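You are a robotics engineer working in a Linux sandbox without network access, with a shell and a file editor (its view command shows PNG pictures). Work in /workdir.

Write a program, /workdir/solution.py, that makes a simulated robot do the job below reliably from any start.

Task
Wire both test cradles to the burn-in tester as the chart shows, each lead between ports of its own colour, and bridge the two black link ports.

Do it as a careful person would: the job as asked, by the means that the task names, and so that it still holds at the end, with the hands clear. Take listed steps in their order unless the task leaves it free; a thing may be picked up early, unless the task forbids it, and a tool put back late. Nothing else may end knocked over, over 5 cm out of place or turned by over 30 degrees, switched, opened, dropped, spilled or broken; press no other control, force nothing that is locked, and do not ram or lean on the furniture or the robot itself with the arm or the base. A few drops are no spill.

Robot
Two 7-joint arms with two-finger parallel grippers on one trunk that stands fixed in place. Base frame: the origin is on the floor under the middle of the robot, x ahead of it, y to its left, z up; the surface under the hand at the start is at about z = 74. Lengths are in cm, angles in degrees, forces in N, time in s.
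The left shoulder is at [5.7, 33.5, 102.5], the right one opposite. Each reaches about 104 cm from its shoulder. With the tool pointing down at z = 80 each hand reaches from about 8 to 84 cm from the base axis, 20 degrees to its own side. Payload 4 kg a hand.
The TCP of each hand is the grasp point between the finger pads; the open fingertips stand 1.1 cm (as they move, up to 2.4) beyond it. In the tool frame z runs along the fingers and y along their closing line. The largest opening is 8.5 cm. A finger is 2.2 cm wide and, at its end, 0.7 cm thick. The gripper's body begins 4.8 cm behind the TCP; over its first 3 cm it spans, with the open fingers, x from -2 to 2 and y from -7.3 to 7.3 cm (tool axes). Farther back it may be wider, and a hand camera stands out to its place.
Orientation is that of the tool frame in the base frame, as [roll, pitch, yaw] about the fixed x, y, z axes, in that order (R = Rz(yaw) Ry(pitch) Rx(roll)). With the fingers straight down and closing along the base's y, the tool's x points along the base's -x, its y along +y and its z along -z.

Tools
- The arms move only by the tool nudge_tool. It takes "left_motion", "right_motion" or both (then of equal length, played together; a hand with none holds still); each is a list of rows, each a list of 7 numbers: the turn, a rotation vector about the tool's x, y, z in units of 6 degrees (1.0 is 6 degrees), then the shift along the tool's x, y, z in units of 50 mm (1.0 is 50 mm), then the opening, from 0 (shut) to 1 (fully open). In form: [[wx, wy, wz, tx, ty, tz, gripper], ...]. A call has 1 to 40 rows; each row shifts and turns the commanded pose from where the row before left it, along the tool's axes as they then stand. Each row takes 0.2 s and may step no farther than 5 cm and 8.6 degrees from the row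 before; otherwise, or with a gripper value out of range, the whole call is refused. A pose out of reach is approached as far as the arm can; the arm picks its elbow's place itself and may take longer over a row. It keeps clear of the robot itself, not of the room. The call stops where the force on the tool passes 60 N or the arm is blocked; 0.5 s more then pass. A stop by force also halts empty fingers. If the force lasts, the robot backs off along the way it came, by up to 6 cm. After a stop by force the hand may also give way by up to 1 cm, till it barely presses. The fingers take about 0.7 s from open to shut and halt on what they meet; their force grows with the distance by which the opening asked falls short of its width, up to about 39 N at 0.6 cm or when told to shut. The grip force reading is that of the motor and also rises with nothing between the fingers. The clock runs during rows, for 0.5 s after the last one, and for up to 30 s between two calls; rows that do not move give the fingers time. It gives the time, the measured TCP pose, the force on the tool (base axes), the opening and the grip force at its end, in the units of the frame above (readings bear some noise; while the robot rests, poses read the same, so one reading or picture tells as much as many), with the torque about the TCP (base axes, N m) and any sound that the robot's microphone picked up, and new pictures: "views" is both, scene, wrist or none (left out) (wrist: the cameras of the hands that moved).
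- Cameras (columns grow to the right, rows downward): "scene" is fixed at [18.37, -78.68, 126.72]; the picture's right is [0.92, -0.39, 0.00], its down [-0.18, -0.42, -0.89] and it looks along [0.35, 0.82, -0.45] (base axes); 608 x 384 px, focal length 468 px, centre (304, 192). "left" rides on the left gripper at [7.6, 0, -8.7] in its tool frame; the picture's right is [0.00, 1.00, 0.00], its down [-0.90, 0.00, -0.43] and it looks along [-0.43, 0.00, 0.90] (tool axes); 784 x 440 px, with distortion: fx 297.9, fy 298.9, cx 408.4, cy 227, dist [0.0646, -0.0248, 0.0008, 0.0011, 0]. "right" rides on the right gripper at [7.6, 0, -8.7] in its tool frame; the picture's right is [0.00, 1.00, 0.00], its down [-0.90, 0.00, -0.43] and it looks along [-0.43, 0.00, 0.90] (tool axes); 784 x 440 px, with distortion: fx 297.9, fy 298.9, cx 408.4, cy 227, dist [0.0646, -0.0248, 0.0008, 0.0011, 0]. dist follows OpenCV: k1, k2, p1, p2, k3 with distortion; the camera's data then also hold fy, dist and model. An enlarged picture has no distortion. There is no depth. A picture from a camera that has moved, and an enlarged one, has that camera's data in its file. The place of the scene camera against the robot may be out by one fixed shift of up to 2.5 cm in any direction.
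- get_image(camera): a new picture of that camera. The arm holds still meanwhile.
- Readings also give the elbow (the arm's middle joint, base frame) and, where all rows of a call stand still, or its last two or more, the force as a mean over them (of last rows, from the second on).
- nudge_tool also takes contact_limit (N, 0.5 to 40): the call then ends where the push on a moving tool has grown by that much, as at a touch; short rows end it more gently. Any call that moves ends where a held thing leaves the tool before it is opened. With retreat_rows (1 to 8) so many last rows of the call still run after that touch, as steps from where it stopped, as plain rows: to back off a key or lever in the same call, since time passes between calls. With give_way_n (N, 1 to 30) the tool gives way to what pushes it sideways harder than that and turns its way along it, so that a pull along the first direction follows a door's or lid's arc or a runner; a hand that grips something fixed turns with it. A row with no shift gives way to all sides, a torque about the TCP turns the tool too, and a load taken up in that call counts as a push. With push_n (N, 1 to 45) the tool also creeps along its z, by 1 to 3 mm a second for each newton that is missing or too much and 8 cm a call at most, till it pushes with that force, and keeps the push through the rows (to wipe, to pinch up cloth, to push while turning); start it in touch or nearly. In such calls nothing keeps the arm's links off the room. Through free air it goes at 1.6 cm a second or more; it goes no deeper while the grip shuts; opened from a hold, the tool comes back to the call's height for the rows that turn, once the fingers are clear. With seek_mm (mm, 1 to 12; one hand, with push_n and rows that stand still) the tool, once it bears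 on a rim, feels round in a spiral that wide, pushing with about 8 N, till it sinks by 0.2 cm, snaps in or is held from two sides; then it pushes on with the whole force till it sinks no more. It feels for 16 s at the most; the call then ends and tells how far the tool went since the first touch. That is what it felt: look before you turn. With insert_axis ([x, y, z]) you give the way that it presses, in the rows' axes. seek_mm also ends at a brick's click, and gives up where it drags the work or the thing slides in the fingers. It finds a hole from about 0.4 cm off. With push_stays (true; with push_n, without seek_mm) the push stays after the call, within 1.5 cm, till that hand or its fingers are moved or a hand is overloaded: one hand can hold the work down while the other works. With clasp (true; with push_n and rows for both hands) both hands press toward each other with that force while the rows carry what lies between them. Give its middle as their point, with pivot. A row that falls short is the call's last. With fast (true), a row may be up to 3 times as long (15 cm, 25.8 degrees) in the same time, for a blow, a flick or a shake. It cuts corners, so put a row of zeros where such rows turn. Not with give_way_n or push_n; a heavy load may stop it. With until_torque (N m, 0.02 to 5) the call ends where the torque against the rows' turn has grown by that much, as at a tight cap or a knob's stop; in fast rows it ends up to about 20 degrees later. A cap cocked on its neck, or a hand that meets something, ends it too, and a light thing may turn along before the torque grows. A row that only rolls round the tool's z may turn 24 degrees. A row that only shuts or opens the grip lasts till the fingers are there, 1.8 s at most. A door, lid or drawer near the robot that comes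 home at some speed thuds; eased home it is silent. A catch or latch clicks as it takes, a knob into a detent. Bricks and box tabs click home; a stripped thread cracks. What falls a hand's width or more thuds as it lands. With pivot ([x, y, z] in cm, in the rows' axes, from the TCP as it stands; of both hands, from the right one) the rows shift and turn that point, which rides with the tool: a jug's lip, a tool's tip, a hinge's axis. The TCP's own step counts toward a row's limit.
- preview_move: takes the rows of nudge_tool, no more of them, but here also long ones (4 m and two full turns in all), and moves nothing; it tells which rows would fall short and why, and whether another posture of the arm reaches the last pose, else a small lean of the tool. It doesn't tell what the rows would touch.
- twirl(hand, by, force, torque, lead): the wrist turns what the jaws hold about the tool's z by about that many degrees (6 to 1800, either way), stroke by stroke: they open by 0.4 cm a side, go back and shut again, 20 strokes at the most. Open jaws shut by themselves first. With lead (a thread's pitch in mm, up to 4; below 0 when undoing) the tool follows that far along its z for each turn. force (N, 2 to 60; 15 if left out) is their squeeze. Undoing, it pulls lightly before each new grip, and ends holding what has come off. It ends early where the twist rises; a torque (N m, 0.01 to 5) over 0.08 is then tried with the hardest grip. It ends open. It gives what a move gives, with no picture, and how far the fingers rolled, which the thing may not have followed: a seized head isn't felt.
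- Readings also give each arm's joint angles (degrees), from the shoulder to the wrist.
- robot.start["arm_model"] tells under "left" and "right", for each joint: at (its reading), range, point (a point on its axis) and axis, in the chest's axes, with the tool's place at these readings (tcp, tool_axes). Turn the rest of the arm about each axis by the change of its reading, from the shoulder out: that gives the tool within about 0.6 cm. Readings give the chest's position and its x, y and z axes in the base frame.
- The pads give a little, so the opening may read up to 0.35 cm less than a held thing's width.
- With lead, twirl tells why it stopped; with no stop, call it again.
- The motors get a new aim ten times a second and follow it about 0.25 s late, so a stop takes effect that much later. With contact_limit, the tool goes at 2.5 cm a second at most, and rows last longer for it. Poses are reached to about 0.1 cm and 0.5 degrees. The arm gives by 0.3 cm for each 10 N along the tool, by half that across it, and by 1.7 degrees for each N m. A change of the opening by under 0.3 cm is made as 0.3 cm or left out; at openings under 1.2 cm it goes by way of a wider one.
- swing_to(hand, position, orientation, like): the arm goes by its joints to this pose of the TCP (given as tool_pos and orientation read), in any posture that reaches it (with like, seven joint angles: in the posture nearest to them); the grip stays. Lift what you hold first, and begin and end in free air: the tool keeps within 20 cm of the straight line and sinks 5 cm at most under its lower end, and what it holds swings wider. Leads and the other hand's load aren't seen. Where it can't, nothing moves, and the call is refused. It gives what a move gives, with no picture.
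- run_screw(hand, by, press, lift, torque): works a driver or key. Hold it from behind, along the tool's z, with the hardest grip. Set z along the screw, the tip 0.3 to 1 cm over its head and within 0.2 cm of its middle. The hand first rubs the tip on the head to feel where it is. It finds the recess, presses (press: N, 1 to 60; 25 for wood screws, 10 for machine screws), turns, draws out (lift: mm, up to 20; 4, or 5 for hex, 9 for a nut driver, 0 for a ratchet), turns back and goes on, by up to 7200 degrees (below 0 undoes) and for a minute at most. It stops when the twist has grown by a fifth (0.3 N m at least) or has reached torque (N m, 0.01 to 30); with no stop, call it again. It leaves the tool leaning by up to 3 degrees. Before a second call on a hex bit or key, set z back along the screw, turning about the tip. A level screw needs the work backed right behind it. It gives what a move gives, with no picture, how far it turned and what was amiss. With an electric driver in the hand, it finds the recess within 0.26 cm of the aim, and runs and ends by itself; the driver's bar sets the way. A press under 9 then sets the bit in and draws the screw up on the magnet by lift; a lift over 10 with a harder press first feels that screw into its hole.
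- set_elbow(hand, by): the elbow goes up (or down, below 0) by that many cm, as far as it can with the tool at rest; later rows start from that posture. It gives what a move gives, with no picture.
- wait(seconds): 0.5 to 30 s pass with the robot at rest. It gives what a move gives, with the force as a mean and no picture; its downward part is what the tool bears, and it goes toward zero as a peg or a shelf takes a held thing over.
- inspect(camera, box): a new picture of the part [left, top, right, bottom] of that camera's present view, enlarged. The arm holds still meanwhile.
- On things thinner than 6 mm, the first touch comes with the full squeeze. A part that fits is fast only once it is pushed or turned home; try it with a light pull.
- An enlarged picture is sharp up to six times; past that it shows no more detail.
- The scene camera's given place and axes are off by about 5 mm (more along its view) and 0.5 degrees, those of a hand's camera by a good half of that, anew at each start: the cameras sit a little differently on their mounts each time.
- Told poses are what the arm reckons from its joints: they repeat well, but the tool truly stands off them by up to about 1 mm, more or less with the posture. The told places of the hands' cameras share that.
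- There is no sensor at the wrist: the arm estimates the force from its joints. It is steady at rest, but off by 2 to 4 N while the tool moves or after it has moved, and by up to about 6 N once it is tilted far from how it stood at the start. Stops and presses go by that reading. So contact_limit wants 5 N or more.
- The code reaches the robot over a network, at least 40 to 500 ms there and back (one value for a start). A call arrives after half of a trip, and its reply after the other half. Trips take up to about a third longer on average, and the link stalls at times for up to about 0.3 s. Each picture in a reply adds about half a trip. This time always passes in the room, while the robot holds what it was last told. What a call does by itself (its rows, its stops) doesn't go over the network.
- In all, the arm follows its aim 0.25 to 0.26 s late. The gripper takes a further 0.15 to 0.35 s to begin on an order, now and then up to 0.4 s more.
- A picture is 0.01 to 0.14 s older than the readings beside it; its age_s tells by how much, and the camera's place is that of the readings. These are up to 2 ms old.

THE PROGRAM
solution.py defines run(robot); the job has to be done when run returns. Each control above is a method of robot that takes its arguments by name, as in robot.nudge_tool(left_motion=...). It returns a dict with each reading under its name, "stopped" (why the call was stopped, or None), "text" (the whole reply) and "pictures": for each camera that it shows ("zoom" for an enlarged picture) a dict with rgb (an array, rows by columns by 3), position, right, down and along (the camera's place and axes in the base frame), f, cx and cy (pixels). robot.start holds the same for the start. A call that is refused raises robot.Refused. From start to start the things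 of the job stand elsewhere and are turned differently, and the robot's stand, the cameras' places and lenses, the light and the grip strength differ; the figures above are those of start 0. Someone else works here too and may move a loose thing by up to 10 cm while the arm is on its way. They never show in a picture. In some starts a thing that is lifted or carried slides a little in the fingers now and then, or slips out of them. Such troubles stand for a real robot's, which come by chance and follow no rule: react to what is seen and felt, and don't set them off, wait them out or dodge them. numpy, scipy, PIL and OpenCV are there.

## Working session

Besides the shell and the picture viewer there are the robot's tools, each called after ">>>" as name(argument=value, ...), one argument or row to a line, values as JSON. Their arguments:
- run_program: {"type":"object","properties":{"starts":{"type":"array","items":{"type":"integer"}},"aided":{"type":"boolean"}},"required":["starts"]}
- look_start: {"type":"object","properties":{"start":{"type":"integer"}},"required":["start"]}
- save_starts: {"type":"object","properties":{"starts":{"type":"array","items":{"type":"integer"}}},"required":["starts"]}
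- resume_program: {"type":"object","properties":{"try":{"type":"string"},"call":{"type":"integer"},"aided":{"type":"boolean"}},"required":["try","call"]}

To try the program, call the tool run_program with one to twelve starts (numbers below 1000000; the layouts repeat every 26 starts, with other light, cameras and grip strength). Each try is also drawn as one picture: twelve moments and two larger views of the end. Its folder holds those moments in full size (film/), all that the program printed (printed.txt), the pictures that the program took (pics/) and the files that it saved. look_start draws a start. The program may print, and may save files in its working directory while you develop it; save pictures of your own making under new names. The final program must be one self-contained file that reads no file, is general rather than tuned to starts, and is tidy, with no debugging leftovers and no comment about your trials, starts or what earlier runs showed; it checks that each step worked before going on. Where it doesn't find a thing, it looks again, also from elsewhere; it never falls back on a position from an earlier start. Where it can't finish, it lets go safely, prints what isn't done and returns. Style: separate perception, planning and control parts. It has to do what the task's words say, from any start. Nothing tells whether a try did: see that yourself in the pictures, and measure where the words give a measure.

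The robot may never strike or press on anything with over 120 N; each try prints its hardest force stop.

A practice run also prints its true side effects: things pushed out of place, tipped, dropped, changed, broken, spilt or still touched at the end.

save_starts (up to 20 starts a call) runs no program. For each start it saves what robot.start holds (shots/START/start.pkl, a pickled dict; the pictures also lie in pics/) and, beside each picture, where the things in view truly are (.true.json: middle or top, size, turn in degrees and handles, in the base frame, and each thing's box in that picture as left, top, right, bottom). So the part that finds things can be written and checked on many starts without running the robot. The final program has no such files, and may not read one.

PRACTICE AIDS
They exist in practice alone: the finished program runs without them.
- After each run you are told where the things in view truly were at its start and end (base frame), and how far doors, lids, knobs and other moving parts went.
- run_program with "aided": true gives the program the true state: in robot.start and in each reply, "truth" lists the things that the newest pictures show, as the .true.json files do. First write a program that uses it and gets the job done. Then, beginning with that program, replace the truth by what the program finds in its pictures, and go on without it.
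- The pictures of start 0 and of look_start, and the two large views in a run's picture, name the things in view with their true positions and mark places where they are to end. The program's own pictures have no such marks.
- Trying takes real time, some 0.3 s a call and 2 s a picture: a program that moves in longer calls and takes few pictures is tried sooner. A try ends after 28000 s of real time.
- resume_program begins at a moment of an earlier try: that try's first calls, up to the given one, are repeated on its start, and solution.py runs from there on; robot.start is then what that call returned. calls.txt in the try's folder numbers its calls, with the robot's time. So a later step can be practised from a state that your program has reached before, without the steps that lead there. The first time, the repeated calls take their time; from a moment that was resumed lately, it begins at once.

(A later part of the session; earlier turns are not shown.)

```bash
cd /workdir; cat src/d_plan.py
```

```text
# ======================================================================
# Planning
# ======================================================================

GRIP_TILT = 10.0
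GRIP_STATION = -0.5
SNUG_OPENING = 1.9
CARRY_HEIGHT = 7.0
# What is added to the cost of a step for its purpose: the lower, the sooner it comes.
MAKE_ROOM, FINISH_LEAD, RESEAT, TIDY, SLIDE = -15.0, -14.0, -6.0, -4.0, 2.0
# What is added if the plug has to be turned the long way round, which puts a twist in its cord.
TWIST = 8.0
# Nearer to the panels than this, a loose plug can get shut in under the seated ones.
SAFE_DEPTH = 8.5
# The shape of a cord that hangs between two ports: distance from the panel, and share of the way to the middle.
HANGING_CORD = np.array([(3, 0.0), (6, 0.03), (10, 0.17), (14, 0.45), (17, 0.77), (18.2, 1.0)])


@dataclass
class Grasp:
    """Where the fingers shut, and how they get there.

    Where cords hang over the plug, the shut fingers come down beside them, at
    the offset given as entry, and push them aside before they open. The plug
    is drawn back to that offset before it is lifted. Fingers that press on the
    plug's cord can only tow it, in about the direction given.
    """
    tool: Pose
    opening: float
    cost: float
    entry: np.ndarray = None
    tow: np.ndarray = None


@dataclass
class Step:
    """Take a plug to a port, or slide it to a place where it is easier to take.

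    With a port, the place is where the plug is laid down if it will not go in.
    """
    plug: Plug
    grasp: Grasp
    cost: float
    port: int
    place: Pose


@dataclass
class Opening:
    """A way to begin a lead: the plug, its port and its own cost.

    Harm is what it costs each other lead that is still loose, hindrance what
    each other lead costs it by being wired already.
    """
    plug: Plug
    port: int
    cost: float
    harm: dict
    hindrance: dict


def calibration_poses(rig, hand):
    """Tool poses that show the hand's ports from many sides."""
    s = SIDE[hand]
    stances = [(-10, 0, 14, 0, 35, 0), (-9, -9, 13, 35, 25, 0), (-9, 4, 13, -20, 25, 0), (-7, 0, 14, 0, 20, 20),
               (-7, 0, 14, 0, 20, -20), (-5, 6, 9, 0, 8, 0), (-5, -6, 9, 0, 8, 0), (-8, -16, 11, 0, 20, 0)]
    return [rig.frame @ Pose([x, s * (18 + y), z], fingers_down(s * yaw, tilt, s * roll))
            for x, y, z, yaw, tilt, roll in stances]


def survey_poses(rig, hand, shift=(0, 0)):
    """Tool poses whose pictures together cover the leads on the hand's side."""
    s = SIDE[hand]
    stances = [(-21, -6), (-6, 2), (-7, 19), (-5, 36), (-21, 28), (-23, 11)]
    if hand == "right":
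        stances = [(x, 1.15 * y) for x, y in stances]
    return [rig.frame @ Pose([x + shift[0], s * y + shift[1], 20], fingers_down(0, -5)) for x, y in stances]


def survey_bounds(rig, hand):
    """Two corners of the space in which the hand looks for leads."""
    near, far = (-16, 44) if hand == "left" else (-54, 14)
    return rig.frame.p + [-40, near, 0.1], rig.frame.p + [8, far, 8.0]


def own_ports(hand):
    """The pairs of ports that the hand can reach."""
    return CHART[:4] + CHART[8:] if hand == "left" else CHART[4:]


def laid_flat(pose, table):
    """A plug's pose without its roll, and set down on the table if it is nearly there."""
    heading = np.degrees(np.arctan2(pose.R[1, 0], pose.R[0, 0]))
    pitch = -np.degrees(np.arcsin(pose.R[2, 0]))
    if abs(pitch) < 4 and pose.p[2] < table + BODY_HALF_WIDTH + 0.3:
        return Pose([*pose.p[:2], table + BODY_HALF_WIDTH], turn("z", heading))
    return Pose(pose.p, turn("z", heading) @ turn("y", pitch))


def lowest_tip(tool, opening):
    """The height of the fingertips' lowest corner."""
    return tool.to_world([0, 0, fingertip_reach(opening)])[2] - PAD_HALF_LENGTH * abs(tool.R[2, 0])


def tool_through(point, axes, lowest, opening):
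    """The tool pose with these axes whose z runs through the point and whose fingertips end at this height."""
    tool = Pose(point, axes)
    return tool.shifted(axes[:, 2] * (lowest - lowest_tip(tool, opening)) / axes[2, 2])


def plain_grip(pose, opening):
    """The tool pose in which the fingers hold a plug best."""
    return tool_through(pose.to_world([GRIP_STATION, 0, 0]), pose.R @ fingers_down(0, GRIP_TILT),
                        pose.p[2] - BODY_HALF_WIDTH + 0.2, opening)


def deep_grip(pose):
    """The tool pose in which the fingers hold a plug that sticks in a port, even if it droops."""
    return plain_grip(pose, SNUG_OPENING).shifted(-0.5 * UP)


def raised(tool, lowest):
    """The tool drawn back along its z until the fingertips are at this height."""
    return tool_through(tool.p, tool.R, lowest, 2 * BODY_HALF_WIDTH)


class Surroundings:
    """What lies near one plug: hard things, to be missed, and cords, which give way."""

    SHAPE = np.vstack([grid_points([-1.3, -0.55, 0.1], [1.31, 0.56, 0.11], 0.2),
                       grid_points([-2.4, 0, 0], [2.9, 0.1, 0.1], 0.2)])

    def __init__(self, scene, rig, clutter, plug):
        def near(parts, radius):
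            points = np.vstack(parts + [np.zeros((0, 3))])
            return points[np.linalg.norm(points[:, :2] - plug.pose.p[:2], axis=1) < radius]

        boxes = rig.frame.to_world(np.vstack([grid_points(low, high + 0.01, (high - low)[2] / 12)
                                              for low, high in rig.boxes()]))
        seated = [other.pose.to_world(np.vstack([self.SHAPE, PLUG_BODY])) for other in scene.seated.values()]
        others = [other for other in scene.loose if other is not plug]
        self.rig, self.table = rig, rig.table
        self.fixed = near([boxes[~rig.in_boxes(boxes, -0.3)], clutter] + seated, 18)
        self.plugs = near([other.pose.to_world(self.SHAPE) for other in others], 18)
        self.cords = near([scene.cords], 20)
        self.sprung = near([other.pose.p for other in others if other.anchor is not None], 18)

    def blocked(self, tool, opening):
        return in_gripper(self.plugs, tool, opening, 0.15).any() or in_gripper(self.fixed, tool, opening, 0.25).any()

    def cramped(self, tool, opening):
        return in_gripper(self.plugs, tool, opening, 0.35).any() or in_gripper(self.fixed, tool, opening, 0.6).any()

    def bumps(self, pose):
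        """Whether a plug in this pose would run into another one or into something fixed."""
        for points, margin in ((self.plugs, -0.15), (self.fixed, 0.3)):
            x, y, z = pose.to_local(points).T
            if ((abs(x - 0.2) < 2.7) & (abs(y) < np.where(abs(x) < 1.5, 0.65, 0.3) + margin) & (z < 1.5)).any():
                return True
        return False

    def cord_length(self, tool, ahead, half_width, heights):
        """How much cord lies in a rectangle round the tool's z, between two heights over the table."""
        x, y, _ = tool.to_local(self.cords).T
        z = self.cords[:, 2] - self.table
        inside = (-x > ahead[0]) & (-x < ahead[1]) & (abs(y) < half_width) & (z > heights[0]) & (z <= heights[1])
        return max(0.0, inside.sum() / 15 - 0.15)

    def lifting_cost(self, tool, top):
        """How likely a plug that is lifted here takes a cord along."""
        top -= self.table
        return (3.0 * min(self.cord_length(tool, (0.0, 3.9), 0.8, (top - 0.45, 99)), 2)
                + 0.8 * min(self.cord_length(tool, (-2.4, 0.0), 0.7, (top - 0.2, 99)), 2))

    def overhang(self, tool, half_width, top):
        """The cost of the cords that hang where the fingers stand; near their ports they give way least."""
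        stiffness = 1 + np.clip((SAFE_DEPTH + 1 - self.rig.depth(tool.p)) / 3, 0, 2)
        return stiffness * self.cord_length(tool, (-1.3, 1.3), half_width, (top - self.table - 0.3, 99))

    def ways_in(self, tool, pose, opening, lifts):
        """A few different offsets by which the fingers come and go (None: straight down and up), with their costs."""
        top = pose.p[2] + BODY_HALF_WIDTH
        in_the_way = self.overhang(tool, opening / 2 + 0.7, top)
        straight = 2.0 * in_the_way + lifts * self.lifting_cost(tool, top)
        level, options = sweeping_pose(tool, top), []
        radii = (1.2, 2.0, 3.0, 4.2, 5.5) if straight > 0.8 else (2.0,)
        for radius, angle in itertools.product(radii, range(0, 360, 30)):
            offset = turn("z", tool.yaw + angle) @ [radius, 0, 0]
            if any(self.blocked(level.shifted(k * offset), 0.0) for k in (1.0, 0.5, 0.0)):
                continue
            cost = 0.6 + 0.2 * radius + 0.12 * in_the_way + 2.0 * self.overhang(level.shifted(offset), 1.2, top)
            cost += 0.15 * max(radius - 1.2, 0) * self.overhang(level.shifted(offset / 2), 0.8, top)
            if lifts:
                cost += self.lifting_cost(tool.shifted(offset), top) + 0.3 * max(np.cos(np.radians(angle)), 0)
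                cost += 1.0 * (self.bumps(pose.shifted(offset)) or self.blocked(tool.shifted(offset), 1.3))
                cost += 9.0 * in_gripper(self.fixed, tool.shifted(offset), 1.3, 0.2).any()
            options.append((cost, offset))
        return [(straight, None)] + cheapest_apart(options, lambda offset: offset)


def crowds(other, pose):
    """Whether a plug in the other pose leaves no room for the fingers round one in this pose."""
    return in_gripper(other.to_world(Surroundings.SHAPE), plain_grip(pose, 2.1), 2.1, 0.15).any()


def cheapest_apart(options, position, allowed=lambda thing: True):
    """The three cheapest of some (cost, thing) options whose positions lie well apart."""
    chosen = []
    for cost, thing in sorted(options, key=lambda option: option[0]):
        if all(np.linalg.norm(position(thing) - position(other)) > 1.9 for _, other in chosen) and allowed(thing):
            chosen.append((cost, thing))
            if len(chosen) == 3:
                break
    return chosen


def sweeping_pose(tool, top):
    """The upright tool just over a plug whose top is at this height."""
    tip = raised(tool, top).to_world([0, 0, fingertip_reach(0.0)])
    return tool_through(tip, fingers_down(tool.yaw), top + 0.15, 0.0)


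def grips(pose, around):
    """The ways in which the fingers fit round a plug's body, best first."""
    underside = max(pose.p[2] - BODY_HALF_WIDTH, around.table)
    found = []
    for (opening, side, skew, penalty), station in itertools.product(
            [(2.6, 0, 0, 0), (2.1, 0, 0, 0.2), (2.1, 0.2, 0, 0.4), (2.1, -0.2, 0, 0.4), (1.8, 0.05, 0, 0.7),
             (1.8, -0.05, 0, 0.7), (3.0, 0, 14, 1.2), (3.0, 0, -14, 1.2), (3.6, 0, 28, 1.8), (3.6, 0, -28, 1.8)],
            (GRIP_STATION, GRIP_STATION - 0.4)):
        point, axes = pose.to_world([station, side, 0]), pose.R @ fingers_down(skew, GRIP_TILT)
        tool = tool_through(point, axes, underside + 0.2, opening)
        if around.blocked(tool, opening):
            continue
        cost = penalty + 0.6 * (station != GRIP_STATION) + 0.8 * around.cramped(tool, opening)
        if underside < around.table + 0.25 and around.cord_length(tool, (-1.2, 1.2), opening / 2 + 0.7, (0, 0.65)) > 0:
            tool, cost = tool_through(point, axes, around.table + 0.4, opening), cost + 0.5
        cost += 1.0 * around.cord_length(tool, (-1.2, 1.2), opening / 2 + 0.5, (underside - around.table + 0.65, 1.1))
        found.append(Grasp(tool, opening, cost))
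    return sorted(found, key=lambda grasp: grasp.cost)


def body_grasps(pose, around):
    """Ways to take a plug so that it can be plugged in."""
    found = grips(pose, around)
    ways = around.ways_in(found[0].tool, pose, found[0].opening, lifts=True) if found else []
    return [Grasp(grasp.tool, grasp.opening, grasp.cost + extra, entry) for grasp in found for extra, entry in ways]


def presses(plug, pose, around):
    """Ways to set the shut fingers on top of a plug or of its cord, in order to slide it."""
    top = pose.p[2] + BODY_HALF_WIDTH
    spots = [(pose.to_world([station, side, BODY_HALF_WIDTH]), None, -0.4 * station + 0.2 * (side != 0))
             for station in (0, -0.9, -1.6) for side in (0, 0.35, -0.35)]
    for k in (3, 6, 10, 14, 18) if plug.cord is not None else ():
        way = np.append(unit(plug.cord[k + 1] - plug.cord[k - 1]), 0)
        spots.append((np.append(plug.cord[k], around.table + 2 * CORD_RADIUS), way, 1.0 + 0.03 * k))
    found = {}
    for (spot, tow, penalty), skew in itertools.product(spots, (0, 45, -45, 90, -90, 135, -135, 180)):
        tool = tool_through(spot, fingers_down(pose.yaw + skew), spot[2], 0.0)
        if abs(tool.yaw) < 130 and not around.blocked(tool, 0.0):
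            grazed = in_gripper(around.plugs, tool.shifted(-0.8 * UP), 0.0, 0.1).sum()
            cost = penalty + abs(tool.yaw) / 200 + min(0.2 * grazed, 3)
            if tow is not None:
                cost += max(around.cord_length(tool, (-1.2, 1.2), 0.9, (0, 1.0)) - 2.8, 0)
            found.setdefault(None if tow is None else tuple(spot), []).append(Grasp(tool, 0.0, cost, tow=tow))
    result = []
    for group in found.values():
        group = sorted(group, key=lambda grasp: grasp.cost)[:6]
        for extra, entry in around.ways_in(group[0].tool, pose, 0.6, lifts=False):
            result += [Grasp(grasp.tool, 0.0, grasp.cost + extra, entry, grasp.tow) for grasp in group]
    return result


def slid_tool(grasp, pose, place):
    """Where the tool ends when it slides a plug from one pose to another."""
    spin = turn("z", place.yaw - pose.yaw) if grasp.tow is None else np.eye(3)
    return Pose(grasp.tool.p + (place.p - pose.p) * [1, 1, 0], spin @ grasp.tool.R)


def long_way_round(tool, hand):
    """Whether the wrist reaches this pose only by turning outward by more than half a turn."""
    return SIDE[hand] * tool.yaw < -INWARD_LIMIT


def can_slide(grasp, pose, place, around, hand):
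    """Whether the fingers would get the plug to this place without running into anything."""
    offset = (place.p - pose.p) * [1, 1, 0]
    if grasp.tow is not None and (np.linalg.norm(offset) < 3 or unit(offset) @ grasp.tow < 0.75):
        return False
    tools = (grasp.tool.shifted(0.3 * offset), grasp.tool.shifted(0.6 * offset), slid_tool(grasp, pose, place))
    return not any(long_way_round(tool, hand) or around.blocked(tool, 0.0) for tool in tools)


def swing(point, port, rig):
    """The heading to which its cord turns a plug at this point once the lead's other plug is in the port."""
    x, y, _ = rig.port_pose(port).to_local(point)
    return np.degrees(np.arctan2(0.8 * y + 4 * np.tanh(y), 22 + x))


def awkwardness(heading, hand):
    """The cost of a plug's heading; the wrist turns far outward but only a little way inward."""
    outward = SIDE[hand] * wrap(heading)
    return np.clip((-outward - 45) / 10, 0, 3) + np.clip((outward - 110) / 10, 0, 3)


def better_places(plug, pose, around, rig, hand):
    """Poses to which a plug could be slid so that it is easier to take, with their costs."""
    top = around.table + 2 * BODY_HALF_WIDTH
    anchor, heading = plug.anchor, wrap(pose.yaw - rig.yaw)
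    options = []
    for radius, angle in itertools.product((1.5, 2.5, 4.0, 6.0, 8.5), range(0, 360, 30)):
        offset = turn("z", pose.yaw + angle) @ [radius, 0, 0]
        if anchor is not None:
            turn_by = swing(pose.p + offset, anchor, rig) - swing(pose.p, anchor, rig)
        else:
            turn_by = -np.clip(heading, -60, 60) * (awkwardness(heading, hand) > 0)
        place = Pose([*(pose.p + offset)[:2], around.table + BODY_HALF_WIDTH], turn("z", pose.yaw + turn_by))
        x, y, _ = rig.frame.to_local(place.p)
        if not -27 < x < -4.5 or y > max(34, rig.frame.to_local(pose.p)[1]):
            continue
        found = grips(place, around)
        tool = found[0].tool if found else plain_grip(place, 2.1)
        cost = (found[0].cost if found else 4.0) + 0.2 * radius + awkwardness(heading + turn_by, hand)
        overhang = around.overhang(tool, 2.0, top)
        cost += min(2.0 * overhang + around.lifting_cost(tool, top), 1.0 + 0.3 * overhang)
        cost += (0.7 if anchor is None else 0.25) * max(SAFE_DEPTH + 2.5 + x, 0)
        cost += 0.6 * np.maximum(5 - np.linalg.norm(around.sprung - place.p, axis=1), 0).sum()
        cost += 2.0 * any(around.bumps(pose.shifted(k * offset)) for k in (0.35, 0.7, 1.0))
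        cost += 0.15 * abs(offset @ rig.leftward) * around.overhang(tool.shifted(-offset / 2), 0.8, top)
        options.append((cost, place))
    return options


def covering(pair, pose, rig):
    """How much the cord between a pair of ports would hang over a loose plug in this pose."""
    depth = np.linspace(HANGING_CORD[0, 0], HANGING_CORD[-1, 0], 30)
    share = np.interp(depth, *HANGING_CORD.T)[:, None] / 2
    cord = np.vstack([rig.ports[a] + share * (rig.ports[b] - rig.ports[a]) - depth[:, None] * rig.inward
                      for a, b in (pair, pair[::-1])])
    x, y, _ = laid_flat(pose, rig.table).to_local(cord).T
    gap = np.hypot(np.maximum(abs(x - 0.7) - 2.2, 0), y).min()
    return (1.5 + np.clip((SAFE_DEPTH + 2 - rig.depth(pose.p)) / 2, 0, 2)) * np.exp(-(gap / 1.8) ** 2)


def free_leads(scene, rig, hand):
    """For each empty pair of ports that the hand serves, the two plugs of the loose lead that belongs there."""
    def offset(plug):
        return SIDE[hand] * rig.frame.to_local((plug.pose.p + plug.partner.pose.p) / 2)[1]

    leads = {}
    for pair in own_ports(hand):
        colour = PORT_COLOUR[pair[0]]
        plugs = [plug for plug in scene.loose if plug.colour == colour and plug.partner and plug.anchor is None]
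        contested = colour != BLACK and not any(plug.colour == colour for plug in scene.seated.values())
        if plugs and not set(pair) & set(scene.seated):
            plug = max(plugs, key=offset)
            if offset(plug) > -3 or len(plugs) > 2 or not contested:
                leads[pair] = (plug, plug.partner)
    return leads


def shutting_in(ports, pose, rig):
    """How much plugs seated in these ports would keep the hand from a loose plug in this pose."""
    aside = abs((rig.ports[list(ports)] - pose.p) @ rig.leftward)
    return np.clip((SAFE_DEPTH - rig.depth(pose.p)) / 3, 0, 1) * np.clip((6 - aside) / 3, 0, 1).sum()


def carried_along(first, second, port, rig):
    """Where the cord's spring leaves the second plug of a lead once the first has gone to this port."""
    _, apart, _ = (second.p - first.p) @ rig.frame.R
    travel = abs((rig.ports[port] - first.p) @ rig.leftward)
    advance = 3.3 + 0.2 * rig.depth(second.p) - 0.18 * travel - 0.34 * abs(apart)
    point = second.p + min(advance, rig.depth(second.p) - PIN_TIP) * rig.inward + 2.0 * np.sign(apart) * rig.leftward
    return Pose(point, turn("z", rig.yaw + swing(second.p, port, rig)))


def openings(pair, leads, wired, rig, hand):
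    """The ways to begin one of the free leads, given the pairs of ports that are wired already.

    If its left plug goes to the left port, the cord hangs without a loop.
    """
    for (first, second), port in itertools.product((leads[pair], leads[pair][::-1]), pair):
        side = np.sign((second.pose.p - first.pose.p) @ rig.leftward)
        looped = (side > 0) != (port == pair[1])
        swung = carried_along(first.pose, second.pose, port, rig)
        cost = 2.0 * looped + 0.4 * (side != SIDE[hand]) + 0.7 * awkwardness(swung.yaw - rig.yaw, hand)
        cost += np.clip(1.5 - side * (second.pose.p - rig.ports[port]) @ rig.leftward / 1.5, 0, 3.5)
        trouble = 1 + 0.3 * cost
        hindrance = {other: trouble * (covering(other, swung, rig) + 2.0 * shutting_in(other, swung, rig))
                     for other in [*leads, *wired] if other != pair}
        cost += sum(hindrance[other] for other in wired)
        harm = {other: 1.5 * looped for other in leads if other != pair}
        for other in harm:
            for plug in leads[other]:
                x, y, _ = (plug.pose.p - second.pose.p) @ rig.frame.R
                harm[other] += (-5 < x < 8 and side * y > 0) * np.clip((7 - side * y) / 2, 0, 1.5)
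            hindrance[other] += covering(other, first.pose, rig) + 0.5 * covering(other, second.pose, rig)
        yield Opening(first, port, cost, harm, hindrance)


def regrets(ways, effort):
    """For each opening, how much dearer the best order that starts with it is than the best of all."""
    def cost(way, lead, order):
        before, after = order[:order.index(lead)], order[order.index(lead) + 1:]
        return way.cost + sum(way.hindrance[other] for other in before) + sum(way.harm[other] for other in after)

    def cheapest(lead, order):
        return min(cost(way, lead, order) + effort[way.plug] for way in ways[lead])

    totals = {order: sum(cheapest(lead, order) for lead in order) for order in itertools.permutations(ways)}
    for lead in ways:
        order = min((order for order in totals if order[0] == lead), key=totals.get)
        regret = totals[order] - min(totals.values()) - cheapest(lead, order)
        least = min(effort[way.plug] for way in ways[lead])
        yield from ((way, cost(way, lead, order) + regret + 0.3 * least) for way in ways[lead])


class Planner:
    """Lists what one hand could do next in a scene, and remembers what it has tried."""

    def __init__(self, rig, clutter, hand):
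        self.rig, self.clutter, self.hand = rig, clutter, hand
        self.tried = []

    def steps(self, scene, home):
        """The possible steps, best first; home are the ports whose plugs are known to be home."""
        rig, own = self.rig, np.ravel(own_ports(self.hand))
        leads = free_leads(scene, rig, self.hand)
        free = [plug for lead in leads.values() for plug in lead]
        begun = [plug for plug in scene.loose if plug.anchor in own and MATE[plug.anchor] not in scene.seated]
        poses = {plug: laid_flat(plug.pose, rig.table) for plug in scene.loose}
        around = {plug: Surroundings(scene, rig, self.clutter, plug) for plug in scene.loose}
        grasps = {plug: body_grasps(poses[plug], around[plug]) for plug in free + begun}
        effort = {plug: min([grasp.cost for grasp in grasps[plug]] + [4.0]) for plug in free}
        wired = [pair for pair in CHART if set(pair) <= set(scene.seated)]
        ways = {pair: list(openings(pair, leads, wired, rig, self.hand)) for pair in leads}
        goals = [(plug, MATE[plug.anchor], FINISH_LEAD) for plug in begun]
        goals += [(way.plug, way.port, cost) for way, cost in regrets(ways, effort)]

        steps = [self._reseating(plug) for port, plug in scene.seated.items() if port in own and port not in home]
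        for plug, port, cost in goals:
            for grasp in grasps[plug]:
                aside = -2.0 * poses[plug].R[:, 0] * [1, 1, 0] if grasp.entry is None else grasp.entry
                twist = TWIST * long_way_round(grasp.tool, self.hand)
                steps.append(Step(plug, grasp, cost + grasp.cost + twist, port, poses[plug].shifted(aside)))

        to_slide = {plug: cost + SLIDE for plug, _, cost in sorted(goals, key=lambda goal: goal[2])[1::-1]}
        to_slide.update({plug: TIDY for plug in free if rig.depth(plug.pose.p) < SAFE_DEPTH
                         or around[plug].blocked(plain_grip(poses[plug], 2.1), 2.1)})
        to_slide.update({other: MAKE_ROOM for plug in begun if not grasps[plug] for other in scene.loose
                         if other is not plug and crowds(other.pose, poses[plug])})
        for plug, cost in to_slide.items():
            steps += self._slides(plug, poses[plug], around[plug], cost)
        return sorted(steps, key=lambda step: step.cost + self._penalty(step))

    def _slides(self, plug, pose, around, cost):
        places, chosen = better_places(plug, pose, around, self.rig, self.hand), {}
        for grasp in presses(plug, pose, around):
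            if grasp.tool not in chosen:
                chosen[grasp.tool] = cheapest_apart(places, lambda place: place.p,
                                                    lambda place: can_slide(grasp, pose, place, around, self.hand))
            for extra, place in chosen[grasp.tool]:
                yield Step(plug, grasp, cost + extra + grasp.cost, None, place)

    def _reseating(self, plug):
        place = plug.pose.shifted(-SAFE_DEPTH * self.rig.inward - (PORT_HEIGHT - BODY_HALF_WIDTH) * UP)
        return Step(plug, Grasp(deep_grip(plug.pose), SNUG_OPENING, 0.0), RESEAT, plug.port, place)

    def _penalty(self, step):
        """Steps that resemble earlier ones with the same plug, which cannot have worked, count for less."""
        def way(one):
            entry = np.zeros(3) if one.grasp.entry is None else one.grasp.entry
            return np.concatenate([entry + one.grasp.tool.p - one.plug.pose.p, one.place.p * (one.port is None)])

        penalty = 0.0
        for old in self.tried:
            moved = np.linalg.norm(old.plug.pose.p - step.plug.pose.p)
            if old.plug.colour == step.plug.colour and (old.port is None) == (step.port is None):
                alike = moved < 1.2 and np.linalg.norm(way(old) - way(step)) < 1.5
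                penalty += 2.0 * alike + 1.0 * (moved < 1.2) + 0.6 * (moved < 3 or moved < 7 and step.port is None)
        return penalty
```

```bash
cd /workdir; cat src/e_arm.py src/f_job.py
```

```text
# ======================================================================
# Control: one arm
# ======================================================================

MAX_ROWS = 40
# One call turns the tool by less than half a turn, so that the readings tell which way round it went.
ROW_TURN = 170 / MAX_ROWS
# Joint angles with the elbow out and the wrist free to turn far outward.
WORKING_POSTURE = np.array([-15.0, 20.0, -50.0, 85.0, 15.0, 85.0, 140.0])
ZOOM_BOX = [318, 225, 498, 395]


class Arm:
    """Moves one hand through poses given in the base frame, and takes its pictures."""

    def __init__(self, robot, hand):
        self.robot, self.hand = robot, hand
        self.camera = Camera()
        self.opening = FULL_OPENING
        self.outward = 0.0
        self.snapped = False
        self._note(robot.start)

    def _note(self, reply):
        self.reply = reply
        self.pose = Pose(reply[f"{self.hand}_tool_pos"],
                         Rotation.from_euler("xyz", reply[f"{self.hand}_orientation"], degrees=True).as_matrix())
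        self.width = reply[f"{self.hand}_gripper_width"]
        self.force = np.array(reply[f"{self.hand}_ft_force"])
        self.outward += wrap(SIDE[self.hand] * self.pose.yaw - self.outward)
        self.snapped |= any(line.startswith("heard") and "snap" in line for line in reply["text"].splitlines())

    def _within_wrist_range(self, poses):
        """The poses, with others put in between where the wrist has to turn the long way round."""
        side, at, outward = SIDE[self.hand], self.pose, self.outward
        for goal in poses:
            by = wrap(side * goal.yaw - outward)
            if abs(by) > 30 and not 0 <= outward + by + INWARD_LIMIT < 360:
                by -= 360 * np.sign(by)
                yield Pose((at.p + goal.p) / 2, turn("z", side * by / 2) @ at.R)
            yield goal
            at, outward = goal, outward + by

    def _rows(self, poses, step, degrees=ROW_TURN):
        """Rows that lead in straight lines from the tool's pose through the given ones."""
        rows, at = [], self.pose
        for goal in self._within_wrist_range(poses):
            spin = Rotation.from_matrix(at.R.T @ goal.R).as_rotvec(degrees=True)
            count = int(np.ceil(max(np.linalg.norm(goal.p - at.p) / step, np.linalg.norm(spin) / degrees, 0.1)))
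            for k in range(count):
                axes = at.R @ Rotation.from_rotvec(spin * k / count, degrees=True).as_matrix()
                rows.append([*(spin / count / 6), *((goal.p - at.p) @ axes / count / 5)])
            at = goal
        return rows

    def _motion(self, rows):
        return {f"{self.hand}_motion": [[*map(float, row), self.opening / FULL_OPENING] for row in rows]}

    def _play(self, rows, **options):
        for first in range(0, len(rows), MAX_ROWS):
            try:
                reply = self.robot.nudge_tool(**self._motion(rows[first:first + MAX_ROWS]), views="none", **options)
            except self.robot.Refused:
                return False
            self._note(reply)
            if reply["stopped"]:
                return False
        return True

    def move(self, *poses, step=4.0, opening=None, **options):
        """Go through the poses; False if the arm was stopped on the way."""
        if opening is not None:
            self.opening = opening
        return self._play(self._rows(poses, step), **options)

    def hold(self, rows=2, opening=None, **options):
        """Stand still, while the fingers move or the tool presses."""
        if opening is not None:
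            self.opening = opening
        return self._play([[0.0] * 6] * rows, **options)

    def take_working_posture(self):
        """If the joints stand otherwise, swing them round with the tool coming back to where it is."""
        if abs(self.reply[f"{self.hand}_joint angles"] - WORKING_POSTURE).max() > 90:
            with contextlib.suppress(self.robot.Refused):
                self._note(self.robot.swing_to(hand=self.hand, position=self.reply[f"{self.hand}_tool_pos"],
                                               orientation=self.reply[f"{self.hand}_orientation"],
                                               like=WORKING_POSTURE.tolist()))
                LOG('NOTE swing', self.reply['text'])

    def reaches(self, *poses):
        try:
            return "fall short" not in self.robot.preview_move(**self._motion(self._rows(poses, 15.0, 30.0)))["text"]
        except self.robot.Refused:
            return False

    def view(self, box=None):
        """A new picture of the hand's camera, or of a part of it enlarged."""
        if box is None:
            picture = self.robot.get_image(camera=self.hand)["pictures"][self.hand]
        else:
            picture = self.robot.inspect(camera=self.hand, box=box)["pictures"]["zoom"]
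        return View(picture, self.camera, self.pose, max(self.width, 0.0))

    def view_from(self, pose, opening=FULL_OPENING):
        self.move(pose, pose, opening=opening)
        return self.view()


# ======================================================================
# Control: handling plugs
# ======================================================================

TOUCH = 9.0
TRAVEL_HEIGHT, CLEAR_HEIGHT = 11.0, 19.0
PUSH, PUSH_STIFFNESS = 24.0, 20.0
HOME_GAP = BODY_HALF_LENGTH - PIN_TIP
# How far the wrist gives under a push, and the pitch and yaw through which a jammed plug is rocked.
SAG = 1.5
ROCKING = ((0, 0), (0, 0), (2, 0), (4, 0), (6, 0), (4, 1), (2, 1), (0, 0), (-2, 0), (0, -1), (2, -1), (3, 0), (0, 0))


class Failed(Exception):
    """A step did not work."""


class Handler:
    """Carries out single steps with one arm, checking each part of them."""

    def __init__(self, arm, rig):
        self.arm, self.rig = arm, rig
        self.held = None

    def is_empty(self):
        return self.arm.width < 0.9

    def can_do(self, step):
        tool, pose = step.grasp.tool, laid_flat(step.plug.pose, self.rig.table)
        if step.port is None:
            goal = slid_tool(step.grasp, pose, step.place)
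        else:
            goal = self.rig.seat(step.port).shifted(self.rig.inward) @ pose.inverse() @ tool
        return self.arm.reaches(raised(tool, self.rig.table + TRAVEL_HEIGHT), tool, goal)

    def carry_out(self, step):
        """Do a step and leave the hand empty and clear; raises Failed if the step did not work."""
        try:
            if step.port is None:
                self.slide(step)
            else:
                self.plug_in(step)
        finally:
            self.withdraw()

    def withdraw(self):
        """Let go and rise clear. A cord that has caught on a finger is followed toward its ports till it slips off."""
        arm, height = self.arm, self.rig.table + CLEAR_HEIGHT
        if self.held is not None:
            arm.hold(opening=min(max(arm.width, 1.0) + 0.6, FULL_OPENING))
            self.held = None
        for limit in TOUCH * np.array([1, 1, 1, 1, 1.5, 1.5, 2, 2, 2.5, 2.5]):
            arm.move(raised(arm.pose, height), step=1.0, contact_limit=float(limit))
            if lowest_tip(arm.pose, arm.width) > height - 1:
                return
            caught, slack = arm.pose, arm.force
            arm.move(*[caught.shifted(1.5 * UP)] * 3, step=0.5)
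            pull = arm.force - slack
            LOG('NOTE snag', caught.p, pull)
            if np.linalg.norm(pull) > 4:
                drop = np.clip(lowest_tip(caught, arm.width) - self.rig.table - CARRY_HEIGHT, 0, 2)
                arm.move(caught, caught.shifted(6 * unit(pull * [1, 1, 0]) - drop * UP), step=1.0, contact_limit=TOUCH)

    def approach(self, plug, grasp):
        """Bring the fingers just over a plug, pushing aside the cords that hang there."""
        arm, table = self.arm, self.rig.table
        top = laid_flat(plug.pose, table).p[2] + BODY_HALF_WIDTH
        ready = raised(grasp.tool, top + 0.25)
        if grasp.entry is None:
            path, opening = [ready], grasp.opening
        else:
            level = sweeping_pose(grasp.tool, top)
            path, opening = [level.shifted(grasp.entry), level, ready], 0.0
        arm.move(raised(path[0], table + TRAVEL_HEIGHT), opening=opening)
        arm.move(*path, step=1.0, contact_limit=TOUCH)
        if np.linalg.norm(arm.pose.p - ready.p) > 0.7:
            raise Failed("something is in the way of the fingers")

    def slide(self, step):
        """Press the fingertips on a plug or on its cord and slide it to a better place."""
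        arm, tool = self.arm, step.grasp.tool
        self.approach(step.plug, step.grasp)
        arm.move(tool.shifted(0.2 * UP), tool, step=0.5, contact_limit=TOUCH)
        start, goal = arm.pose, slid_tool(step.grasp, laid_flat(step.plug.pose, self.rig.table), step.place)
        goal = Pose([*goal.p[:2], start.p[2]], goal.R)
        free = arm.move(*[start] * 6, goal, step=0.4, push_n=8, contact_limit=2 * TOUCH)
        arm.move(arm.pose.shifted(UP), step=0.5)
        if not free or np.linalg.norm(arm.force[:2]) > 6:
            LOG('NOTE taut', free, np.linalg.norm(arm.pose.p - start.p), arm.force)
            arm.move(arm.pose.shifted((start.p - arm.pose.p) * [0.4, 0.4, 0]), step=0.5, contact_limit=TOUCH)

    def take(self, plug, grasp):
        """Look at a plug once more from just over it, and shut the fingers on its body."""
        arm, pose, tool = self.arm, laid_flat(plug.pose, self.rig.table), grasp.tool
        self.approach(plug, grasp)
        arm.hold(opening=grasp.opening)
        if plug.port is None:
            seen, quality = fit_plug([arm.view()], plug.colour, pose, READY_SPREAD)
            LOG('  ready', _n[0] - 1, 'q', quality, pose.to_local(seen.p), seen.yaw - pose.yaw)
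            if quality < 0.4:
                raise Failed("the plug is not where it was")
            seen = laid_flat(seen, self.rig.table)
            pose, tool = seen, seen @ pose.inverse() @ tool
        arm.move(raised(tool, pose.p[2] + BODY_HALF_WIDTH + 0.2), tool, step=0.5, contact_limit=TOUCH)
        if np.linalg.norm(arm.pose.p - tool.p) > 0.3:
            raise Failed("the fingers came down on something")
        self.grip(pose)

    def grip(self, pose):
        """Shut the fingers on the plug that stands between them, and note its pose in the tool's frame."""
        self.arm.hold(opening=0.0)
        held = self.arm.pose.inverse() @ pose
        self.held = Pose(held.p * [1, 0, 1], turn("y", np.degrees(np.arctan2(-held.R[2, 0], held.R[0, 0]))))
        if not 1.1 < self.arm.width < 1.6:
            raise Failed("the fingers did not shut on the plug alone")

    def plug_in(self, step):
        """Take a plug and push it home in its port; if it will not go in, lay it down again."""
        colour, hole = step.plug.colour, self.rig.ports[step.port]
        self.arm.snapped = False
        self.take(step.plug, step.grasp)
        try:
            if step.plug.port is None:
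                self.lift(colour, step.grasp.entry)
                self.carry(hole)
            elif self.push_home(step.port):
                return
            for _ in range(3):
                self.back_out(hole)
                if self.enter(colour, hole) and self.push_home(step.port):
                    return
            raise Failed("the plug did not go home")
        except Failed:
            self.lay_down(step.place)
            raise

    def travel(self, *poses):
        """Move with a plug in the hand."""
        free = self.arm.move(*poses, step=1.0, contact_limit=TOUCH + 3)
        if self.is_empty():
            raise Failed("the plug slipped out")
        if not free:
            raise Failed("the plug was held back on the way")

    def look_at_plug(self, colour):
        """Take a close view of the hand and find how the plug sits between the fingers."""
        view = self.arm.view(ZOOM_BOX)
        seen, quality = fit_held_plug(view, colour, self.held)
        LOG('  sight', view.index, 'q', quality, (self.held.inverse() @ seen).p, Rotation.from_matrix(self.held.R.T @ seen.R).as_rotvec(degrees=True))
        if quality > 0.4:
            self.held = seen
        tilt = np.degrees(np.arcsin(self.held.R[2, 0]))
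        if quality < 0.3 or abs(tilt - GRIP_TILT) > 20:
            raise Failed("the plug has turned in the fingers")
        return view

    def lift(self, colour, aside):
        """Raise the plug; if a cord comes up with it, go down again and draw the plug out backward."""
        low = self.arm.pose.shifted(0.2 * UP)
        path = [low] if aside is None else [low, low.shifted(aside)]
        for _ in range(3):
            self.travel(*path, raised(path[-1], self.rig.table + CARRY_HEIGHT))
            if not cord_on_pin(self.look_at_plug(colour), colour, self.held):
                return
            LOG('NOTE cord on pin', _n[0] - 1)
            low = path[-1].shifted(max(0.0, self.rig.table + BODY_HALF_WIDTH + 0.2 - (path[-1] @ self.held).p[2]) * UP)
            path = [low, low.shifted(-3.0 * (low @ self.held).R[:, 0] * [1, 1, 0])]
        raise Failed("a cord hangs over the plug")

    def tool_for(self, hole, gap):
        """The tool pose that puts the pin's tip so far before the hole."""
        return Pose(hole - (PIN_TIP + gap) * self.rig.inward, self.rig.frame.R) @ self.held.inverse()

    def gap(self, hole):
        return (hole - (self.arm.pose @ self.held).to_world([PIN_TIP, 0, 0])) @ self.rig.inward

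    def off_the_panels(self):
        """The tool's pose, drawn back if need be until the plug is well clear of the panels."""
        pose = self.arm.pose
        return pose.shifted(-max(0, PIN_TIP + 1.5 - self.rig.depth((pose @ self.held).p)) * self.rig.inward)

    def overhead(self, tool):
        return tool.shifted((self.rig.table + CARRY_HEIGHT - lowest_tip(tool, self.arm.width)) * UP)

    def carry(self, hole):
        """Take the plug over the others and bring it down in front of the hole."""
        goal = self.tool_for(hole, 1.2)
        self.travel(self.off_the_panels(), self.overhead(goal), goal)

    def back_out(self, hole):
        """Draw the pin out of the hole, if it is at all near it."""
        for _ in range(3):
            if self.gap(hole) < 0.8:
                self.arm.move(self.arm.pose.shifted((self.gap(hole) - 1.4) * self.rig.inward), step=0.4)
        if self.gap(hole) < 0.8 or self.is_empty():
            raise Failed("the plug would not come out again")

    def enter(self, colour, hole):
        """Aim the pin at the hole, both seen in one picture; True if it has gone in a little way."""
        arm, rig = self.arm, self.rig
        view = self.look_at_plug(colour)
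        if cord_on_pin(view, colour, self.held):
            raise Failed("a cord hangs over the plug")
        pixel = locate_port(view, Pose(hole, rig.frame.R), 0.5, 0.45)
        LOG('  hole', None if pixel is None else pixel)
        if pixel is not None:
            ray = view.rays(pixel)
            hole = view.pose.p + ray * ((hole - view.pose.p) @ rig.inward) / (ray @ rig.inward)
        arm.move(self.tool_for(hole, 0.5), step=0.5, contact_limit=TOUCH)
        arm.move(self.tool_for(hole, -0.6), step=0.25, contact_limit=TOUCH)
        LOG('  gap', self.gap(hole), arm.force)
        if self.gap(hole) > -0.3:
            arm.hold(rows=4, push_n=12, seek_mm=4, insert_axis=(rig.inward @ arm.pose.R).tolist())
            LOG('  seek gap', self.gap(hole))
        return self.gap(hole) < -0.3 and not self.is_empty()

    def push_home(self, port):
        """Push the plug in until it snaps; True if it has.

        A pin that jams is freed by rocking it. A plug that may have slid
        between the pads meanwhile is gripped anew where it sticks.
        """
        arm, rig, hole = self.arm, self.rig, self.rig.ports[port]
        way = self.gap(hole) - HOME_GAP + PUSH / PUSH_STIFFNESS
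        arm.move(self.rocked(port, SAG, 0).shifted(way * rig.inward), step=0.3, contact_limit=PUSH + 10)
        LOG('  HOME', port, self.gap(hole) - HOME_GAP, arm.snapped, arm.force)
        self.ease_off()
        for force in (20, 24, 30):
            if arm.snapped or self.is_empty() or self.gap(hole) > -0.4:
                break
            if force > 20:
                self.regrip(port)
            poses = [self.rocked(port, pitch, yaw) for pitch, yaw in ROCKING for _ in range(2)]
            arm.move(*poses, push_n=force, insert_axis=(rig.inward @ arm.pose.R).tolist())
            LOG('NOTE rock', force, self.gap(hole) - HOME_GAP, arm.snapped)
            self.ease_off()
        return arm.snapped

    def rocked(self, port, pitch, yaw):
        """The tool's pose, turned about the mouth of the port."""
        mouth = self.rig.port_pose(port)
        return mouth.nudged([0, 0, 0, 0, -pitch, yaw]) @ mouth.inverse() @ self.arm.pose

    def ease_off(self):
        """Take the push off a plug."""
        arm, inward = self.arm, self.rig.inward
        for _ in range(3):
            if -arm.force @ inward > 8:
                arm.move(arm.pose.shifted((arm.force @ inward + 3) / PUSH_STIFFNESS * inward), step=0.5)

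    def regrip(self, port):
        """Take a fresh hold of a plug that has gone part of the way into its port."""
        pose = self.rig.seat(port).shifted(-0.5 * self.rig.inward)
        self.arm.hold(opening=SNUG_OPENING)
        self.arm.move(deep_grip(pose), step=0.4, contact_limit=TOUCH)
        self.grip(pose)

    def lay_down(self, place):
        """Draw the plug out of any port and set it down on the table."""
        arm = self.arm
        if self.is_empty():
            return
        for _ in range(2):
            arm.move(self.off_the_panels(), step=0.4)
        goal = Pose(plain_grip(place, arm.width).p + 0.3 * UP, fingers_down(place.yaw, GRIP_TILT))
        if np.linalg.norm((arm.pose.p - goal.p)[:2]) > 4:
            arm.move(self.overhead(arm.pose), self.overhead(goal), step=1.0, contact_limit=2 * TOUCH)
        arm.move(arm.pose.shifted(min(goal.p[2] - arm.pose.p[2], 0) * UP), step=0.8, contact_limit=TOUCH)


# ======================================================================
# Control: the job
# ======================================================================

SURVEY_SHIFTS = ((0, 0), (-3, 4), (2, -4), (-6, 0))
STEPS_PER_TURN = 30
TURNS = 3
COME_OUT = 0.4


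class Worker:
    """One arm with its own map of the ports, which wires the leads on its side."""

    def __init__(self, robot, hand):
        self.arm, self.hand = Arm(robot, hand), hand
        self.ports = set(np.ravel(own_ports(hand)).tolist())
        self.rig = self.planner = None
        self.allowance = {}

    def park(self):
        self.arm.move(Pose([45, 40 * SIDE[self.hand], NOMINAL_TABLE + 28], fingers_down(0, 10)), opening=FULL_OPENING)
        self.arm.take_working_posture()

    def look_for_rig(self):
        """A rough port map, or None."""
        for x, y, z in ((46, 6, 24), (44, 0, 28), (44, 14, 28), (38, 6, 30), (52, 6, 28)):
            rig = find_rig(self.arm.view_from(Pose([x, y * SIDE[self.hand], NOMINAL_TABLE + z], fingers_down(0, 30))))
            if rig is not None:
                return rig
        self.park()
        return None

    def map_ports(self, rough):
        """Calibrate the camera on the ports; True if the ports on this side were seen well."""
        views = []
        for shift in (0, 2):
            views += [self.arm.view_from(pose.shifted(shift * UP)) for pose in calibration_poses(rough, self.hand)]
            error, rig, support = calibrate(views, rough)
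            LOG('CAL', error, rig.frame.p, support)
            if sum(support[port] >= 2 for port in self.ports) >= 8:
                self.arm.camera.mount_error, self.rig = error, rig
                return True
        return False

    def survey(self, doubt):
        poses = survey_poses(self.rig, self.hand, SURVEY_SHIFTS[doubt])
        first = np.argmin([np.linalg.norm(pose.p - self.arm.pose.p) for pose in poses])
        views = [self.arm.view_from(pose) for pose in poses[first:] + poses[:first]]
        low, high = survey_bounds(self.rig, self.hand)
        if self.planner is None:
            self.planner = Planner(self.rig, find_clutter(views, self.rig, low, high), self.hand)
        return read_scene(views, self.rig, low, high, doubt)

    def check(self, scene, home):
        """Strike from home the ports on this side whose plugs are missing or stand out."""
        LOG('OUT', *[(port, port in scene.seated and round(self.rig.shortfall(port, scene.seated[port].pose), 2)) for port in self.ports & home if port not in scene.seated or self.rig.shortfall(port, scene.seated[port].pose) > 0.26])
        home -= {port for port in self.ports if port not in scene.seated
                 or self.rig.shortfall(port, scene.seated[port].pose) > self.allowance.get(port, COME_OUT)}

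    def work(self, home):
        """Plug in leads until this side is done or nothing more can be done; True if anything was touched."""
        handler, doubt, touched = Handler(self.arm, self.rig), 0, False
        for _ in range(STEPS_PER_TURN):
            scene = self.survey(doubt)
            self.check(scene, home)
            if self.ports <= home:
                break
            steps = self.planner.steps(scene, home)
            step = first_possible(steps, handler.can_do)
            if step is None:
                LOG('NOSTEP', len(steps))
                doubt += 1
                if doubt == len(SURVEY_SHIFTS):
                    break
                continue
            doubt, touched = 0, True
            LOG('STEP', COLOUR_NAME[step.plug.colour], step.plug.pose.p, round(step.plug.pose.yaw), 'port', step.port, 'cost', step.cost, step.grasp.cost, 'open', step.grasp.opening, 'tip', lowest_tip(step.grasp.tool, 1.3) - self.rig.table, 'entry', step.grasp.entry, 'place', step.place.p, 'tow', step.grasp.tow is not None, 'rank', [s is step for s in steps].index(True))
            self.planner.tried.append(step)
            try:
                handler.carry_out(step)
            except Failed as reason:
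                LOG('FAILED', reason)
                print(f"Looking again for the {COLOUR_NAME[step.plug.colour]} plug: {reason}.")
                continue
            if step.port is not None:
                home.add(step.port)
                if step.plug.port is not None:
                    self.allowance[step.port] = COME_OUT + max(self.rig.shortfall(step.port, step.plug.pose), 0)
        return touched


def first_possible(steps, can_do):
    """The first step that the arm can reach; steps that differ little from one out of reach are passed over."""
    refused = set()
    for step in steps:
        key = (step.plug, step.port, round(step.grasp.tool.yaw / 5), step.port is None and round(step.place.yaw))
        if key not in refused and len(refused) < 60:
            if can_do(step):
                return step
            refused.add(key)
    return None


def wire_all(workers, home):
    """Let the hands take turns until all ports are wired and a last look has found nothing amiss."""
    rig = workers[0].look_for_rig() or workers[1].look_for_rig()
    if rig is None:
        return
    for worker in workers * TURNS:
        touched = False
        if worker.rig is not None or worker.map_ports(rig):
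            rig = worker.rig
            touched = worker.work(home)
        worker.park()
        if home == set(MATE) and not touched:
            return


def run(robot):
    workers, home = [Worker(robot, hand) for hand in SIDE], set()
    for worker in workers:
        worker.park()
    wire_all(workers, home)
    missing = [f"{COLOUR_NAME[PORT_COLOUR[a]]} from {PORT_PANEL[a]} to {PORT_PANEL[b]}"
               for a, b in CHART if not {a, b} <= home]
    print("Not wired: " + "; ".join(missing) if missing else "All nine leads are plugged in.")
```

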